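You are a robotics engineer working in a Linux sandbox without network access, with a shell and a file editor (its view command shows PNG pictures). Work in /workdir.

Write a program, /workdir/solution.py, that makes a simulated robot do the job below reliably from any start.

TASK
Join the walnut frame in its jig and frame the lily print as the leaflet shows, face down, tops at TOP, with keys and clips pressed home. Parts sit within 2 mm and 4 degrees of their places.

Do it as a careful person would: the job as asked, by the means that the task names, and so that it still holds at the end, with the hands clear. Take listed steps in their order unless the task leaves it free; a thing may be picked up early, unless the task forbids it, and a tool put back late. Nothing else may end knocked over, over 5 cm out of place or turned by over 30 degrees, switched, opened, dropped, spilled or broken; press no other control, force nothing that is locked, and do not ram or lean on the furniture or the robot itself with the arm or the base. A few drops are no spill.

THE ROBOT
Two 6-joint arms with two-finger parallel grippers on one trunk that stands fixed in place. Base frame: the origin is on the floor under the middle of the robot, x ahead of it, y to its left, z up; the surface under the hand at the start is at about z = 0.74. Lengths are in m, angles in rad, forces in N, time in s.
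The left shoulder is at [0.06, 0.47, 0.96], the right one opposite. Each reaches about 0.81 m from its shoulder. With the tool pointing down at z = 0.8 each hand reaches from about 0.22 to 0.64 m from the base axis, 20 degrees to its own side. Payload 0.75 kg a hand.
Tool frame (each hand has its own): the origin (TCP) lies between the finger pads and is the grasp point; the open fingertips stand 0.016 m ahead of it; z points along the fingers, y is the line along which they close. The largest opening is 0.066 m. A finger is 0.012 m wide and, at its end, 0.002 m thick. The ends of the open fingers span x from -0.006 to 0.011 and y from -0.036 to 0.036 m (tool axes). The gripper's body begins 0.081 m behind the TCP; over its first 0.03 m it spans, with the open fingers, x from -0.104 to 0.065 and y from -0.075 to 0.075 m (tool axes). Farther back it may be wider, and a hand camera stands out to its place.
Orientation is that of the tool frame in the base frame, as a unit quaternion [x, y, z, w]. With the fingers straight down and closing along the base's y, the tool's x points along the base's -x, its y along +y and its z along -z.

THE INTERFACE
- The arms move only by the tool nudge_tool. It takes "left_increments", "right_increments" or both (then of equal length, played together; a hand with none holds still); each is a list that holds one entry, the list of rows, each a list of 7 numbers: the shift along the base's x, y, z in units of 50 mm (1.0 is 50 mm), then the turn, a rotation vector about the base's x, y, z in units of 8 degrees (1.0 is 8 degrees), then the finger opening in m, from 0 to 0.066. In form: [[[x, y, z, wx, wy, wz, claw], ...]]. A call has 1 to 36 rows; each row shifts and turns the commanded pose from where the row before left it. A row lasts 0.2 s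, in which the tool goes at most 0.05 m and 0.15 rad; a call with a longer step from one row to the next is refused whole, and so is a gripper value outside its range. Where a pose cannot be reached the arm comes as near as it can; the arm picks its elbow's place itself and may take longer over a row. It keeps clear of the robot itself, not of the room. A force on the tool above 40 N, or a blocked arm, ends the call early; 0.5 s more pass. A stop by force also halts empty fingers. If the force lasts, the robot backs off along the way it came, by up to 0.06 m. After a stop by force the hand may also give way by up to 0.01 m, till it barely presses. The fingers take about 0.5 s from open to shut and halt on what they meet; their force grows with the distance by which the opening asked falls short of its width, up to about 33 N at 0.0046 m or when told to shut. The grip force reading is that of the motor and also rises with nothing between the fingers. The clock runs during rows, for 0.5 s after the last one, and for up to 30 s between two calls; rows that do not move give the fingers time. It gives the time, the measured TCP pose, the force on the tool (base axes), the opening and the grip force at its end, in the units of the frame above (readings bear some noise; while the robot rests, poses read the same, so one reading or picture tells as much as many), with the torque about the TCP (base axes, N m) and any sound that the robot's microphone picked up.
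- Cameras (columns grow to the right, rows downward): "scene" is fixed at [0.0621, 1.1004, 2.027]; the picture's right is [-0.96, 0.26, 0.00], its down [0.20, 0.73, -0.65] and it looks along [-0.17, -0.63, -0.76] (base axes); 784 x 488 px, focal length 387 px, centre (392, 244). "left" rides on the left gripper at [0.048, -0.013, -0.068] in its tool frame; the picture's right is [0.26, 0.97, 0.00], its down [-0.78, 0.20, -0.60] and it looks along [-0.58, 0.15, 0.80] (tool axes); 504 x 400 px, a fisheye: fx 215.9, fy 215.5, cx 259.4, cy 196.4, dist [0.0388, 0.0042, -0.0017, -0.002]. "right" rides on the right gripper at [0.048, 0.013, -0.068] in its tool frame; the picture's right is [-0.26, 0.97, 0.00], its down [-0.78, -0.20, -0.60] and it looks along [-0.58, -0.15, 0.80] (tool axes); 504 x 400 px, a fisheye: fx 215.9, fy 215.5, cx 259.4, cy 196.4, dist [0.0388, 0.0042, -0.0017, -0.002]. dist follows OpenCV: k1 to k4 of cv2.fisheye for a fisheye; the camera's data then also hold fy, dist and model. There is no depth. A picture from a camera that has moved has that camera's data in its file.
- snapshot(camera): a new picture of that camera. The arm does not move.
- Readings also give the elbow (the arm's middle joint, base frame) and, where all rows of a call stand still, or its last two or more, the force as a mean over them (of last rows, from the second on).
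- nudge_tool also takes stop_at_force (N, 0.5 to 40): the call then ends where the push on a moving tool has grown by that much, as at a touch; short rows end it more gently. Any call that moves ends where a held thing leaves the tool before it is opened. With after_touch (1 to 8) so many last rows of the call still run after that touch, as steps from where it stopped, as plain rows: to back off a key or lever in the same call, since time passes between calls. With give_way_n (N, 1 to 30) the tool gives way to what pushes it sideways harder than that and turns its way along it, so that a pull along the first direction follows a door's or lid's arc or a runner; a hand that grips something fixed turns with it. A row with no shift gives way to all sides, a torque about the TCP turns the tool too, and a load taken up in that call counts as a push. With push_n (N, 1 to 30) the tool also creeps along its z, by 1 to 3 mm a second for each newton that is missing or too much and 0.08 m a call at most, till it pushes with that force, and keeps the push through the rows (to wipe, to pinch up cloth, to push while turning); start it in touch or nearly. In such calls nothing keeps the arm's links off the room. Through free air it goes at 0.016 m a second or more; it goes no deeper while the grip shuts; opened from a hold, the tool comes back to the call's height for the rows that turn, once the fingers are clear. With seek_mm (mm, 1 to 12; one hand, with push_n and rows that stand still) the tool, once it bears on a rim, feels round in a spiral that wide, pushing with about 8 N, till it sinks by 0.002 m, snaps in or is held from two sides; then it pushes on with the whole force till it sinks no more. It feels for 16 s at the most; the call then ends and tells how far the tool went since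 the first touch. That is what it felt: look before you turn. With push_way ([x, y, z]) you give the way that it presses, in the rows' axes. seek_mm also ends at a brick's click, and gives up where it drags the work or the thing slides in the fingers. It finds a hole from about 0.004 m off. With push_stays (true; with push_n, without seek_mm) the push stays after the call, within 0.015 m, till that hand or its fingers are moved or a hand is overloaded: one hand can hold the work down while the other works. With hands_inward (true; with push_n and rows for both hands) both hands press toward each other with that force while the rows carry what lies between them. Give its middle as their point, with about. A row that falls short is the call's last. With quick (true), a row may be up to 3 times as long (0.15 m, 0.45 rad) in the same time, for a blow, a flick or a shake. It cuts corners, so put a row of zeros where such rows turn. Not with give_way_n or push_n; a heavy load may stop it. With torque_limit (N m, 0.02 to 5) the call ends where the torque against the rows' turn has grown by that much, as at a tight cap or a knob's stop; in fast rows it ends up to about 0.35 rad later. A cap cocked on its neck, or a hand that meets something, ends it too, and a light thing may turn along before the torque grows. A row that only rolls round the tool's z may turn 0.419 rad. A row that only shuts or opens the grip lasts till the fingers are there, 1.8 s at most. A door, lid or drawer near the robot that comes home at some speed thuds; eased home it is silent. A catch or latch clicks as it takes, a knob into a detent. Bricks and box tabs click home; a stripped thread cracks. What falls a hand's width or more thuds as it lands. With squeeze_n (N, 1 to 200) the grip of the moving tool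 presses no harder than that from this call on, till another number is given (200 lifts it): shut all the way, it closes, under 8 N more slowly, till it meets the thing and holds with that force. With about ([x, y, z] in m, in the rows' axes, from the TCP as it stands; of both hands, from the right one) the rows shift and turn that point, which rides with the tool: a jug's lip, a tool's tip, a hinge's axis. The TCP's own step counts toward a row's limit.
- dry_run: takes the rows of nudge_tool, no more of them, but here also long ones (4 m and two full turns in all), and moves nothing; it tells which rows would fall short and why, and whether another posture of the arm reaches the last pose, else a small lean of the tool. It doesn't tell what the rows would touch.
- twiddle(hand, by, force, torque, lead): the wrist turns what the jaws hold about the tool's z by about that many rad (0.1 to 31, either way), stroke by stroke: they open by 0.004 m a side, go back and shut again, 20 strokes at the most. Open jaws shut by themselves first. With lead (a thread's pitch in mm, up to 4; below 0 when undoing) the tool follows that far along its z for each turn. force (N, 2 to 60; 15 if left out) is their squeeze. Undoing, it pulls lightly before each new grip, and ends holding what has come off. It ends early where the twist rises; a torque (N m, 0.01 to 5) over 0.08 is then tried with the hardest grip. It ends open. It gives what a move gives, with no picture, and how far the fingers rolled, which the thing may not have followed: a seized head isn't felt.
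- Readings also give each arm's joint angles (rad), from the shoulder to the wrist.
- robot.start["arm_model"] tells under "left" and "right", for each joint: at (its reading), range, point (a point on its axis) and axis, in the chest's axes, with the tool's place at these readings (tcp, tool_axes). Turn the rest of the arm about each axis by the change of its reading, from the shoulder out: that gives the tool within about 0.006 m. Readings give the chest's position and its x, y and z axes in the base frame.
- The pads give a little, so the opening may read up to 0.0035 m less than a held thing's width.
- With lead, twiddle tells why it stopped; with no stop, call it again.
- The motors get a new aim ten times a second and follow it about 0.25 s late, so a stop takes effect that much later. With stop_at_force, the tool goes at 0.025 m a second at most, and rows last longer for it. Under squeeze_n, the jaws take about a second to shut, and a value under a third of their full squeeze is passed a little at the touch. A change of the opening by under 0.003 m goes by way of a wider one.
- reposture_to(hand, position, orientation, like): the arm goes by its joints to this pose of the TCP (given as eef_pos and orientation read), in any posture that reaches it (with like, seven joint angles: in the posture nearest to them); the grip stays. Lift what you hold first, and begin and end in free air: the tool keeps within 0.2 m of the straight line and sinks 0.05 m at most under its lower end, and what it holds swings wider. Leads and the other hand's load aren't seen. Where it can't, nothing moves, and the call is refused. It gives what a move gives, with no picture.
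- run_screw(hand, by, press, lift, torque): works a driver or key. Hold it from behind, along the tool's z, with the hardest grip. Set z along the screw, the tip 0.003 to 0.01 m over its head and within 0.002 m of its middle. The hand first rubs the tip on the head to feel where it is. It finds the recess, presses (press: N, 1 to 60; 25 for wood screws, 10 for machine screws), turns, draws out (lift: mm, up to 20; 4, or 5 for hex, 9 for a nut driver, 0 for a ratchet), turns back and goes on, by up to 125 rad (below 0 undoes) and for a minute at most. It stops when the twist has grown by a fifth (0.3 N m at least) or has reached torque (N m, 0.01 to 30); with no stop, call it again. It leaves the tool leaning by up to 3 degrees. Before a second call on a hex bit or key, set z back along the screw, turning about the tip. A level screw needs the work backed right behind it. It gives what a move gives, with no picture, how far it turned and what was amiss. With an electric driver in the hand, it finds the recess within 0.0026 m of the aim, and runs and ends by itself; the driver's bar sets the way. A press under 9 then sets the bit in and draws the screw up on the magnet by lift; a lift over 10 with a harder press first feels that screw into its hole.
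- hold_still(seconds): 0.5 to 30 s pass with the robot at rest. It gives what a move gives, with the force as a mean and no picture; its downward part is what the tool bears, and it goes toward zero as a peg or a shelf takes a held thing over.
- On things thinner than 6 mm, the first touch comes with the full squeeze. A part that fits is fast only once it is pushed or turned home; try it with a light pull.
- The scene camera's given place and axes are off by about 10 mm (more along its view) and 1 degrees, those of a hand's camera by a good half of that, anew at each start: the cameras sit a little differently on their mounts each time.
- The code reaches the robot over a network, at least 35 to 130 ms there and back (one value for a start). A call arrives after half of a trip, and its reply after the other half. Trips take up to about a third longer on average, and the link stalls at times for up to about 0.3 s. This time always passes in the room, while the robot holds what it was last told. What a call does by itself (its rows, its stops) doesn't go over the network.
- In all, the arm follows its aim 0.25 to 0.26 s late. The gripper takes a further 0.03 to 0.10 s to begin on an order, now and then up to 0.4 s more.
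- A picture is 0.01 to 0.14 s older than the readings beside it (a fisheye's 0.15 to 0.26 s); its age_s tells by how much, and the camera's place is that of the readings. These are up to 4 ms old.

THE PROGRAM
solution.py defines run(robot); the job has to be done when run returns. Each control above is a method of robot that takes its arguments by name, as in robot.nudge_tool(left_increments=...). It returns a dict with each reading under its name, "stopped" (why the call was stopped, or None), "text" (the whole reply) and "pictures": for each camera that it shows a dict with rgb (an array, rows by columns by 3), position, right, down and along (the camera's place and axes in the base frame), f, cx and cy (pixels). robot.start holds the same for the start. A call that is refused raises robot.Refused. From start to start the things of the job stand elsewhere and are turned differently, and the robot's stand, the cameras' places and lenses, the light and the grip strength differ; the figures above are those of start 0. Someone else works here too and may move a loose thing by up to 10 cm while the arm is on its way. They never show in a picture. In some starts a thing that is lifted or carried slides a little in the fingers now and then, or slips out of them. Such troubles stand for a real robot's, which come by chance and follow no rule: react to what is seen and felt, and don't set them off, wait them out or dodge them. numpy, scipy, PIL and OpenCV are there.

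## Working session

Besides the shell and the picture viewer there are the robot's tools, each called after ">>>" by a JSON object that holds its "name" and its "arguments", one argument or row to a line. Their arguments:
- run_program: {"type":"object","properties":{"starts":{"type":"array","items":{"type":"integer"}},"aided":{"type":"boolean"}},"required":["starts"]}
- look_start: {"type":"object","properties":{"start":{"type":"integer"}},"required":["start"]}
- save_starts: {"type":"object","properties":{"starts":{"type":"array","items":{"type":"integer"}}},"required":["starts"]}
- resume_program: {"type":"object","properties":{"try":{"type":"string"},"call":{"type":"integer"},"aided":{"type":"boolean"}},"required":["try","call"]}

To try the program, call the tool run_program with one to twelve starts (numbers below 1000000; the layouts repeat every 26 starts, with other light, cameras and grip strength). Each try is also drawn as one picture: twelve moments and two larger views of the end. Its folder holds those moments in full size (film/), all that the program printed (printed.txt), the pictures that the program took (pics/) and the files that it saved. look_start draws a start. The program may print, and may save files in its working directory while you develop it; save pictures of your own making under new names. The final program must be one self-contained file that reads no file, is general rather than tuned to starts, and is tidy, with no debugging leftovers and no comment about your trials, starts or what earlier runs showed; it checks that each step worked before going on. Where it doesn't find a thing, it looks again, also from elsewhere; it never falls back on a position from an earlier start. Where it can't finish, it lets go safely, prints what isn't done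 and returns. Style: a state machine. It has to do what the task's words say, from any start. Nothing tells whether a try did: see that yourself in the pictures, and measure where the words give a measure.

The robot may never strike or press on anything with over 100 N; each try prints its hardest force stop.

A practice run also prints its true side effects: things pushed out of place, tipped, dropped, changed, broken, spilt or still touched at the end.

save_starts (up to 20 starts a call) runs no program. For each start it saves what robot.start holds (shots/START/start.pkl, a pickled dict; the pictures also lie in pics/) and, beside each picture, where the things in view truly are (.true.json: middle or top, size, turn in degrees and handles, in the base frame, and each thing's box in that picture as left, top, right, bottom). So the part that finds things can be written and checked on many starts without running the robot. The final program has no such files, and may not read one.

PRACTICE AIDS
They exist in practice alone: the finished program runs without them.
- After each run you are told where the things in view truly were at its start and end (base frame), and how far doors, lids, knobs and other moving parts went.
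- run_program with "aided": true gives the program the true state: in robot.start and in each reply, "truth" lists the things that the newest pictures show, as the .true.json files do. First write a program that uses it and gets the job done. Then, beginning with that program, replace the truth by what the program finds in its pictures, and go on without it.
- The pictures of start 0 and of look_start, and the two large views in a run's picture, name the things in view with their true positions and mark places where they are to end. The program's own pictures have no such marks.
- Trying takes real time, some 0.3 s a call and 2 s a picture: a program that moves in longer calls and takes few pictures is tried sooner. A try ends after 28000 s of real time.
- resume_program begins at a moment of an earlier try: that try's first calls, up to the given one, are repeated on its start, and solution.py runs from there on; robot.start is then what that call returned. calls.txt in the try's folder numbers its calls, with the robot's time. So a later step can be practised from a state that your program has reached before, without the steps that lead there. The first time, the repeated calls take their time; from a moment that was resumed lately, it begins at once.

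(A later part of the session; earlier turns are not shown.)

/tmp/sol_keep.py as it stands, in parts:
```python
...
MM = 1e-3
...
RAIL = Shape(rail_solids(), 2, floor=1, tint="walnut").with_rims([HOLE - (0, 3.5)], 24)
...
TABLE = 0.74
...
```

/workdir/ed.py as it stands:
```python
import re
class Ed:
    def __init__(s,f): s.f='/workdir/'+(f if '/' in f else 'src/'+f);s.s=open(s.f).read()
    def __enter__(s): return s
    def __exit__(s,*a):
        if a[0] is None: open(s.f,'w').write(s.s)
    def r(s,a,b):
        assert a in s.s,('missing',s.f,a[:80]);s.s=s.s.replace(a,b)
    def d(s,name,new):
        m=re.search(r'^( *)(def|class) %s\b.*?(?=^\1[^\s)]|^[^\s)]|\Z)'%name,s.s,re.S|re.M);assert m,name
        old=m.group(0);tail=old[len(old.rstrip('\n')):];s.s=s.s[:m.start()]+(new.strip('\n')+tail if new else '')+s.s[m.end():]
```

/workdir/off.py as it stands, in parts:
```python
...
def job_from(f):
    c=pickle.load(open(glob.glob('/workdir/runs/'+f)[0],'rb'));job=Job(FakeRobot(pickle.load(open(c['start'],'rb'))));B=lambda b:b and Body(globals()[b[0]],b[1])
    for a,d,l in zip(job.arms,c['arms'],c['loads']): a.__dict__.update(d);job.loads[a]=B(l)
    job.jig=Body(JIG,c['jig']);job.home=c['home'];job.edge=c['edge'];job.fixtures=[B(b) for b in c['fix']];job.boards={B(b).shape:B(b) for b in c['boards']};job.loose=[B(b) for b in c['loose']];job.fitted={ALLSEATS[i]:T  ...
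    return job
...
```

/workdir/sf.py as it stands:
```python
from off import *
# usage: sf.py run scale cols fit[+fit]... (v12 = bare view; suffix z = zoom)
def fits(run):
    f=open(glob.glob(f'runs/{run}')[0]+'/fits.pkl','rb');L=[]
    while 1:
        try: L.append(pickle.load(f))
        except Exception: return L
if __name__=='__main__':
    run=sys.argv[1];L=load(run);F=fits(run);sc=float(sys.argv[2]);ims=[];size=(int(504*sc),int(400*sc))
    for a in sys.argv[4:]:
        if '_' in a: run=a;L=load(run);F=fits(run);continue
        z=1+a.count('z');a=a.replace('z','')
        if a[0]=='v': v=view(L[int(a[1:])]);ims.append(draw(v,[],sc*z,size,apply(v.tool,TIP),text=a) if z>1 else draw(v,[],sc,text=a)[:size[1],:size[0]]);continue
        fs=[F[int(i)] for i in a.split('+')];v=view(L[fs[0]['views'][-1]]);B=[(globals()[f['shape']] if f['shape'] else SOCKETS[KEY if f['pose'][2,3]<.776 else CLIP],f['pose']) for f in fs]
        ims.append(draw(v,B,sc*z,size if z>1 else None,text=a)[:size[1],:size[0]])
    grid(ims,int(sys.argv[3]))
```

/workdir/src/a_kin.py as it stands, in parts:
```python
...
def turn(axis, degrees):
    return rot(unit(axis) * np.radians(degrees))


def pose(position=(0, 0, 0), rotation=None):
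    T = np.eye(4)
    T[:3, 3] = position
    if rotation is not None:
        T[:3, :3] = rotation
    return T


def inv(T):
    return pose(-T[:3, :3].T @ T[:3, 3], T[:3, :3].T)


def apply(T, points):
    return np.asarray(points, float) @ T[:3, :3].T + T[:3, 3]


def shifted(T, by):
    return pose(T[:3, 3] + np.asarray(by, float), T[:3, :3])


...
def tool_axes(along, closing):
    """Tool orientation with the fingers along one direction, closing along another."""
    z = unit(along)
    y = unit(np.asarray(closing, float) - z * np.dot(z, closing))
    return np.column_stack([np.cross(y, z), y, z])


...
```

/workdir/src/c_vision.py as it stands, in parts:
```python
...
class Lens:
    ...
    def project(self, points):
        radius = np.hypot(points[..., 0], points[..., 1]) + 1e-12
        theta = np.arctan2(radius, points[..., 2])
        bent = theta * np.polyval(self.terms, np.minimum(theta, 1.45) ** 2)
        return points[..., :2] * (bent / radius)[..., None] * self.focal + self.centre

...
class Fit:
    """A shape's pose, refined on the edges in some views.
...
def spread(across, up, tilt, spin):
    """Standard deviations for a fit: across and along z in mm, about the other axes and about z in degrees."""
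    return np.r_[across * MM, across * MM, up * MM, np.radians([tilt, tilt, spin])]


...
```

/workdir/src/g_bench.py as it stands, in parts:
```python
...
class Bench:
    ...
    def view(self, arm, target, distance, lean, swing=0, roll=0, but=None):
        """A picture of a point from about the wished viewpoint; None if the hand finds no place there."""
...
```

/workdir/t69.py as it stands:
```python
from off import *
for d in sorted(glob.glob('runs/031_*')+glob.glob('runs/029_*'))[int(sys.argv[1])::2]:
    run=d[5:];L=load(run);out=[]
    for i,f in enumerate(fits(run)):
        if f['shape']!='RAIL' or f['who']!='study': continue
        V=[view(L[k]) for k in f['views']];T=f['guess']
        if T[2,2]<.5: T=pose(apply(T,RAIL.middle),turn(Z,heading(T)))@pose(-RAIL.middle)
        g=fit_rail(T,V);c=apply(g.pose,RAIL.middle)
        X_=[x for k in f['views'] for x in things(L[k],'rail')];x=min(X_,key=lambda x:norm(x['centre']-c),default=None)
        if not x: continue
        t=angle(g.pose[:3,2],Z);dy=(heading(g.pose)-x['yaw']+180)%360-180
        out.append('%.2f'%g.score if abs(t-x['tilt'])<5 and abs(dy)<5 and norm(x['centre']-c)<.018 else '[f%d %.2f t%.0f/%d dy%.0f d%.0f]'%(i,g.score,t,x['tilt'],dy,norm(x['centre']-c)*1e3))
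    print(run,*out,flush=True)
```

```bash
cd /workdir; grep -n "def tool_axes" -A6 src/a_kin.py; cat > p4.py <<'E'
from ed import *
with Ed('f_find.py') as e:
    e.d('fit_rail','''
def fit_rail(guess, views):
    """A rail's fit; it may lie either way round, lean to either side, or have been tipped over."""
    def sunk(T):
        return max(TABLE - apply(T, RAIL.vertices)[:, 2].min(), 0)

    def merit(fit):
        return fit.score + 0.12 * fit.pose[2, 2] - 15 * max(sunk(fit.pose) - 6 * MM, 0)

    found, rests = [], (0, -18, 18)
    for rolls in (rests, (-90, 90, 180), rests):
        face_down = pose(apply(guess, RAIL.middle), tool_axes(guess[:3, 0], np.cross(Z, guess[:3, 0])) @ turn(Y, -90))
        starts = [face_down @ pose(rotation=turn(Z, spin) @ turn(X, roll)) @ pose(-RAIL.middle) for spin in (0, 180) for roll in rolls]
        fits = [Fit(RAIL, shifted(T, sunk(T) * Z), views, spread(10, 10, 10, 5), (6, 4, 3, 2), tint=RAIL.tint, slack=MM)
                for T in starts + [guess]]
        found += [Fit(RAIL, fit.pose, views, spread(10, 10, 10, 5), (3, 2, 1.5, 1.5), tint=RAIL.tint, slack=MM)
                  for fit in sorted(fits, key=merit)[-3:]]
        best = max(found, key=merit)
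        guess = max(found, key=lambda fit: fit.score).pose
        if best.score < 0.3 or (merit(best) > 0.72 and best.pose[2, 2] > 0.8):
            break
    return best
''')
E
PYTHONPATH=. python3 p4.py; sed -i '/if T\[2,2\]<.5/d' t69.py; export OMP_NUM_THREADS=1; (python3 t69.py 0 & python3 t69.py 1; wait) | grep "\["; python3 sf.py 031_start8 0.8 4 72 80 029_start0 117 119
```

```text
100:def tool_axes(along, closing):
101-    """Tool orientation with the fingers along one direction, closing along another."""
102-    z = unit(along)
103-    y = unit(np.asarray(closing, float) - z * np.dot(z, closing))
104-    return np.column_stack([np.cross(y, z), y, z])
105-
106-
029_start0 0.80 0.73 0.71 0.77 [f95 0.25 t24/0 dy-179 d36] 0.74 [f112 0.45 t40/90 dy180 d22] [f117 0.70 t84/90 dy0 d9] [f118 0.44 t29/90 dy1 d22] [f119 0.45 t46/90 dy1 d25] 0.73 0.71
029_start3 0.73 0.73 0.77 0.72 [f89 0.13 t27/0 dy-7 d88] [f97 0.60 t72/0 dy180 d39] [f98 0.62 t72/0 dy180 d43] [f99 0.52 t0/0 dy0 d36] [f100 0.55 t0/0 dy0 d26] 0.65
031_start11 0.84 0.67 0.71 0.68 [f74 0.14 t24/0 dy9 d89] 0.74
029_start8 0.77 0.68 0.79 0.84 0.72 0.77 [f101 0.63 t11/5 dy-1 d10] 0.76 [f104 0.63 t11/5 dy-1 d10] [f105 0.51 t35/0 dy179 d22] [f106 0.61 t11/5 dy-1 d10]
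031_start22 0.71 0.68 0.62 0.62 [f59 0.12 t12/0 dy-179 d72] 0.63 0.62 0.66 0.62 0.63 0.67
031_start8 0.69 0.77 0.68 0.67 0.68 [f80 0.65 t89/5 dy-1 d10] [f82 0.48 t17/11 dy180 d6] [f83 0.59 t16/5 dy-1 d6] [f91 0.60 t11/5 dy-1 d12] [f92 0.62 t11/5 dy-1 d12] [f100 0.60 t14/5 dy-1 d10] [f102 0.29 t15/0 dy180 d28]
```

View /workdir/v/a.png

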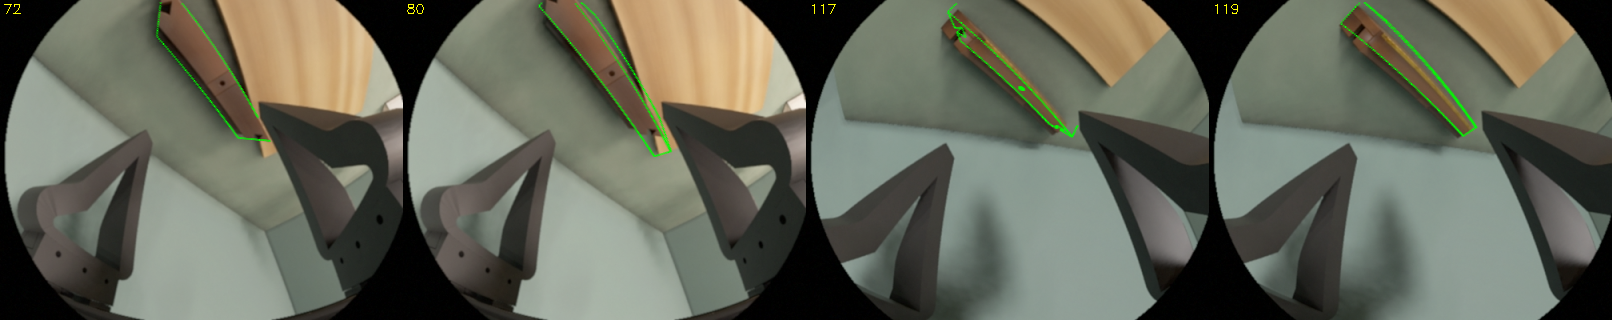

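```bash
cd /workdir; cat > p5.py <<'E'
from ed import *
with Ed('f_find.py') as e:
    e.d('fit_rail','''
def fit_rail(guess, views):
    """A rail's fit; it may lie either way round, lean to either side, or have been tipped over."""
    def sunk(T):
        return max(TABLE - apply(T, RAIL.vertices)[:, 2].min(), 0)

    def merit(fit):
        return fit.score + 0.12 * fit.pose[2, 2] - 15 * max(sunk(fit.pose) - 6 * MM, 0)

    def rolled(T, spin, roll):
        face_down = tool_axes(T[:3, 0], np.cross(Z, T[:3, 0])) @ turn(Y, -90)
        return pose(apply(T, RAIL.middle), face_down @ turn(Z, spin) @ turn(X, roll)) @ pose(-RAIL.middle)

    found, guesses = [], [guess]
    for rolls in ((0, -18, 18), (-90, 90, 180), (0, -18, 18)):
        fits = [Fit(RAIL, shifted(T, sunk(T) * Z), views, spread(10, 10, 10, 5), (6, 4, 3, 2), tint=RAIL.tint, slack=MM)
                for T in starmap(rolled, product(guesses, (0, 180), rolls))]
        found += [Fit(RAIL, fit.pose, views, spread(10, 10, 10, 5), (3, 2, 1.5, 1.5), tint=RAIL.tint, slack=MM)
                  for fit in sorted(fits, key=merit)[-3:]]
        best = max(found, key=merit)
        guesses = [guess, max(found, key=lambda fit: fit.score).pose]
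        if best.score < 0.3 or (merit(best) > 0.72 and best.pose[2, 2] > 0.8):
            break
    return best
''')
with Ed('g_bench.py') as e:
    e.r('''    def views(self, arm, target, wishes, but=None):
        views = [view for view in (self.view(arm, target, *wish, but=but) for wish in wishes) if view]
''','''    def views(self, arm, target, wishes, but=None, enough=3):
        views = list(islice(filter(None, (self.view(arm, target, *wish, but=but) for wish in wishes)), enough))
''')
    e.r('views = self.views(arm, part.middle, [(0.2, 20, -20, 20), (0.19, 15, 30, 40)], part)','views = self.views(arm, part.middle, RAIL_VIEWS, part, 3 if self.sidestep.any() else 2)')
    e.r('''CLOSE_UPS = [(0.115, 35, -25), (0.115, 35, 55), (0.115, 18, 15)]    # distance, lean and swing
''','''# Viewpoints as distance, lean, swing and roll.
CLOSE_UPS = [(0.115, 35, -25), (0.115, 35, 55), (0.115, 18, 15), (0.13, 10, 0, 90), (0.13, 10, 0, -90)]
RAIL_VIEWS = [(0.2, 20, -20, 20), (0.19, 15, 30, 40), (0.22, 25, -50, 10), (0.24, 10, 0, -30)]
''')
with Ed('a_kin.py') as e:
    e.r('islice, product','islice, product, starmap')
E
PYTHONPATH=. python3 p5.py; export OMP_NUM_THREADS=1; (python3 t69.py 0 & python3 t69.py 1; wait) | grep "\["; cat > t70.py <<'E'
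from mock import *
job=job_from('031_start8/ck_n1.pkl');p=[b for b in job.loose if b.shape is RAIL][0]
for w in RAIL_VIEWS:
    v=job.view(job.right,p.middle,*w,but=p);print(w,v and ((v.camera[:3,3]-p.middle)*1e3).round(), v and job.right.lens.project(apply(inv(v.camera),apply(p.pose,[(-.107,0,0),(.107,0,0)]))).round().tolist())
E
python3 t70.py
```

```text
029_start0 0.80 0.73 0.71 0.77 [f95 0.25 t24/0 dy-179 d36] 0.74 [f112 0.33 t36/90 dy-180 d45] [f117 0.70 t84/90 dy0 d9] [f118 0.44 t29/90 dy1 d22] [f119 0.70 t84/90 dy0 d9] 0.73 0.71
029_start3 0.73 0.73 0.77 0.72 [f89 0.13 t27/0 dy-7 d88] [f97 0.47 t1/0 dy180 d32] [f98 0.47 t2/0 dy180 d38] [f99 0.53 t0/0 dy0 d35] [f100 0.55 t0/0 dy0 d26] 0.65
031_start11 0.84 0.68 0.71 0.68 [f74 0.13 t23/0 dy9 d89] 0.74
029_start8 0.77 0.68 0.79 0.84 0.72 0.77 [f101 0.63 t11/5 dy-1 d10] 0.76 [f104 0.63 t11/5 dy-1 d10] [f105 0.51 t35/0 dy179 d22] [f106 0.61 t11/5 dy-1 d10]
031_start22 0.71 0.68 0.62 0.62 [f59 0.12 t12/0 dy-179 d72] 0.63 0.62 0.66 0.62 0.63 0.67
031_start8 0.69 0.77 0.68 0.67 0.68 [f80 0.65 t89/5 dy-1 d11] [f82 0.48 t17/11 dy180 d6] [f83 0.57 t16/5 dy-1 d7] [f91 0.60 t11/5 dy-1 d12] [f92 0.62 t11/5 dy-1 d12] [f100 0.60 t14/5 dy-1 d10] [f102 0.29 t15/0 dy180 d28]
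(0.2, 20, -20, 20) [-82.  61. 172.] [[145.0, 65.0], [356.0, 144.0]]
(0.19, 15, 30, 40) [-79.  -5. 173.] [[181.0, -8.0], [324.0, 181.0]]
(0.22, 25, -50, 10) [-60. 115. 178.] [[157.0, 107.0], [366.0, 116.0]]
(0.24, 10, 0, -30) [-84. -11. 225.] [[281.0, -7.0], [260.0, 182.0]]
```

```bash
cd /workdir && cat mk.sh && cat exp/skip.py exp/todo.py && head -50 exp/e12.py && wc -l src/*.py
```

```text
#!/bin/bash
cd /workdir; cat src/*.py exp/devlog.py "$@" > solution.py; python3 -m py_compile solution.py

PATIENCE=9
_gu=Framer.give_up
def _skip(s):
    bad=next((x for x in s.job.fitted if x not in s.secured),None);S=s.wanted()
    if S is RAIL or STATE['t']>2000 or STATE.get('skips',0)>3 or s.job.unexplored or not(S or bad): return _gu(s)
    STATE['skips']=STATE.get('skips',0)+1;s.attempts=0;note('SKIP',NAMES[bad.shape if bad else S])
    if bad: s.secured.append(bad)
    else: SEATS[:]=[x for x in SEATS if x.shape is not S or x in s.job.fitted]
    if s.carrier(): s.job.put_down(s.carrier())
    return State.CHOOSE
Framer.give_up=_skip
_ch=Framer.choose
Framer.choose=lambda s:State.RETURN_JIG if STATE['t']>1900 else _ch(s)
TODO=(RAIL,KEY,PANE,PRINT,BACK,CLIP)

def wrap(cls,name,f):
    o=getattr(cls,name)
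    def w(s,*a,**k):
        r=o(s,*a,**k);f(s,r,*a);return r
    setattr(cls,name,w)
wrap(Job,'misfit',lambda s,r,*a:note('  misfit',D(r,pose())))
wrap(Job,'touch',lambda s,r,*a:note('  touch',r*1e3))
wrap(Job,'note_parts',lambda s,r,S,v:note('FOUND',NAMES[S],[np.round(b.middle*1e3).astype(int).tolist() for b in s.loose if b.shape is S]))
_tl=Job.track_load
def _tl2(s,arm,view):
    ld=s.loads[arm];g=view.tool@ld.pose
    try: _tl(s,arm,view)
    finally:
        if ld.shape is not RAIL:
            class f: pose=view.tool@ld.pose;score=view.overlap(ld.shape,pose);count=0
            logfit('track_load',ld.shape,g,[view],f)
Job.track_load=_tl2
_fe=Arm.feel_in
def _fe2(s,T,*a):
    c=STATE['calls'];r=_fe(s,T,*a);note('  feel',r,STATE['calls']-c,D(s.tool,T));return r
Arm.feel_in=_fe2
def _sb(s,m): Exception.__init__(s,m);note('SETBACK',m,[sys._getframe(i).f_code.co_name for i in(1,2,3)])
Setback.__init__=_sb
def _ck(s,n): a=s.job.left;a.play([a.aim]);save(s.job,n)
wrap(Framer,'secure',lambda s,r:_ck(s,str(len(s.secured))))
wrap(Framer,'survey',lambda s,r:_ck(s,'0'))
def run(robot):
    job,res=make(robot,Job);f=Framer(robot,job)
    if res: f.calibrated=list(job.arms);f.secured=list(job.fitted)
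    SEATS[:]=[s for S in TODO for s in ALLSEATS if s.shape is S]
    try: f.run(State.CHOOSE if res else State.CALIBRATE)
    except Exception as e: note('CRASH',traceback.format_exc()[-700:]);print(repr(e))
    note('END',len(f.secured))
   165 src/a_kin.py
   215 src/b_shape.py
   348 src/c_vision.py
   284 src/d_arm.py
   196 src/e_plan.py
   222 src/f_find.py
   362 src/g_bench.py
   437 src/h_job.py
   167 src/i_run.py
  2396 total
```

```bash
cd /workdir && cat src/i_run.py
```

```text
# ------------------------------------------------------- the state machine

State = Enum("State", "CALIBRATE SURVEY CHOOSE SEARCH DRAW_BOARD PICK PLACE SECURE RETURN_JIG RECOVER GIVE_UP DONE")
PART_NAMES = {RAIL: "rail", KEY: "key", PANE: "pane", PRINT: "print", BACK: "back", CLIP: "clip"}
PATIENCE = 24    # setbacks and new holds that one part may cost


class Framer:
    """Works through the leaflet's steps. Each state is a method that returns the next state."""

    def __init__(self, robot, job):
        self.troubles, self.job = (Setback, robot.Refused), job
        self.calibrated, self.secured = [], []
        self.part = self.target = self.reason = None
        self.attempts = self.searches = self.placings = 0

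    def run(self, state=State.CALIBRATE):
        while state is not State.DONE:
            try:
                state = getattr(self, state.name.lower())()
            except self.troubles as trouble:
                self.reason, self.attempts = trouble, self.attempts + 1
                state = State.RECOVER if self.attempts < PATIENCE else State.GIVE_UP

    def wanted(self):
        return next((seat.shape for seat in SEATS if seat not in self.job.fitted), None)

    def carrier(self):
        return next((arm for arm, load in self.job.loads.items() if load), None)

    def calibrate(self):
        for arm in self.job.arms:
            arm.reset_aim()
        for arm in self.job.arms:
            if arm not in self.calibrated:
                self.job.calibrate(arm)
                self.calibrated.append(arm)
        return State.SURVEY

    def survey(self):
        job = self.job
        job.loose = []
        job.note_parts(RAIL, job.survey_right())
        views = job.survey_left()
        for shape in (KEY, CLIP):
            job.note_parts(shape, views)
        job.unexplored = []
        return State.CHOOSE

    def choose(self):
        if self.job.unexplored:
            return State.CALIBRATE
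        if any(seat not in self.secured for seat in self.job.fitted):
            return State.SECURE
        if not self.wanted():
            return State.RETURN_JIG
        self.part = next((body for body in self.job.loose if body.shape is self.wanted()), None)
        if not self.part or self.job.lost:
            return State.SEARCH
        far = self.part.shape is BACK and self.part.middle[0] > 0.645
        return State.DRAW_BOARD if far and not self.job.board_drawn and self.attempts < 3 else State.PICK

    def draw_board(self):
        self.job.left.opening = WIDE_OPEN
        self.job.study(self.job.left, self.part)
        self.job.draw_board()
        return State.CHOOSE

    def search(self):
        """Looks for a missing part: where it was lost, then all over the bench."""
        job, shape = self.job, self.wanted()
        surveys = [job.survey_left, lambda: job.survey_spot(job.jig.middle), job.survey_right]
        spot = job.lost.pop() if job.lost else None
        if shape in SHEETS:
            job.survey_left()
        elif spot is not None:
            job.note_parts(shape, job.survey_spot(spot))
        else:
            self.searches += 1
            job.note_parts(shape, surveys[(-self.searches if shape is RAIL else self.searches - 1) % 3]())
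        if not any(body.shape is shape for body in job.loose):
            raise Setback("a %s is not to be found" % PART_NAMES[shape])
        return State.CHOOSE

    def pick(self):
        job = self.job
        # Should this part make trouble, the others get their turn first.
        job.loose.sort(key=lambda body: body is self.part)
        self.target, self.placings = None, 0
        self.target = job.fetch(self.part)
        return State.PLACE if self.target else State.CHOOSE

    def place(self):
        job, arm, shape = self.job, self.carrier(), self.part.shape
        self.placings += 1
        if shape in SHEETS:
            self.target = job.seat_targets(shape)[0]
        elif self.placings > 4:
            self.target = None
        elif self.placings > 1 or not self.target:
            self.target = job.new_target(arm, job.seat_targets(shape) if self.placings < 3 else [])
        if not self.target:
            job.put_down(arm)
        elif not self.target.seat:
            job.set_down(arm, self.target)
            self.attempts += 1
        else:
            (job.seat_rail if shape is RAIL else job.lay_sheet if shape in SHEETS else job.plug)(arm, self.target)
        return State.CHOOSE if self.attempts < PATIENCE else State.GIVE_UP

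    def secure(self):
        seat = next(seat for seat in self.job.fitted if seat not in self.secured)
        self.job.secure(seat)
        self.secured.append(seat)
        self.attempts = self.searches = self.job.sidestep[:] = 0
        return State.CHOOSE

    def return_jig(self):
        job = self.job
        for _ in range(3):
            job.right.opening = WIDE_OPEN
            job.find_jig_again()
            if job.home[0, 3] - job.jig.pose[0, 3] < 0.012:
                break
            job.push_jig_back()
        for arm in job.arms:
            job.park(arm)
        return State.DONE

    def recover(self):
        """Gets the hands into free air and notes what they have lost; the next looks are from elsewhere."""
        job = self.job
        job.sidestep[:] = 9 * np.cos(2.4 * self.attempts), 24 * np.sin(2.4 * self.attempts)
        for arm in job.arms:
            if not job.loads[arm] and not arm.opening and arm.width > MM:
                arm.set_opening(min(arm.width + 0.01, WIDE_OPEN))
            arm.reset_aim()
            job.check_hold(arm)
            if clearance(arm.tool, arm.width, job.things(), job.loads[arm]) < 0.012:
                arm.rise(0.03)
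        if self.carrier():
            return State.PLACE
        if "jig" in str(self.reason) and not job.unexplored:
            job.find_jig_again()
        return State.CHOOSE

    def give_up(self):
        for arm in self.job.arms:
            try:
                if self.job.loads[arm]:
                    self.job.put_down(arm)
                self.job.park(arm)
            except self.troubles as trouble:
                print("The %s hand is not clear: %s." % (arm.hand, trouble))
        with suppress(*self.troubles):
            if self.job.fitted:
                self.return_jig()
        missing = Counter(PART_NAMES[seat.shape] for seat in SEATS if seat not in self.secured)
        print("Gave up: %s. Not done: %s." % (self.reason, ", ".join("%s x %d" % item for item in missing.items())
                                              or "putting the jig back"))
        return State.DONE


def run(robot):
    Framer(robot, Job(robot)).run()
```

```bash
cd /workdir && sed -i 's/^PATIENCE=9/PATIENCE=13/; s/>2000/>2300/; s/>1900/>2200/' exp/skip.py && ./mk.sh exp/e12.py exp/skip.py exp/todo.py && wc -l solution.py
```

```text
2538 solution.py
```

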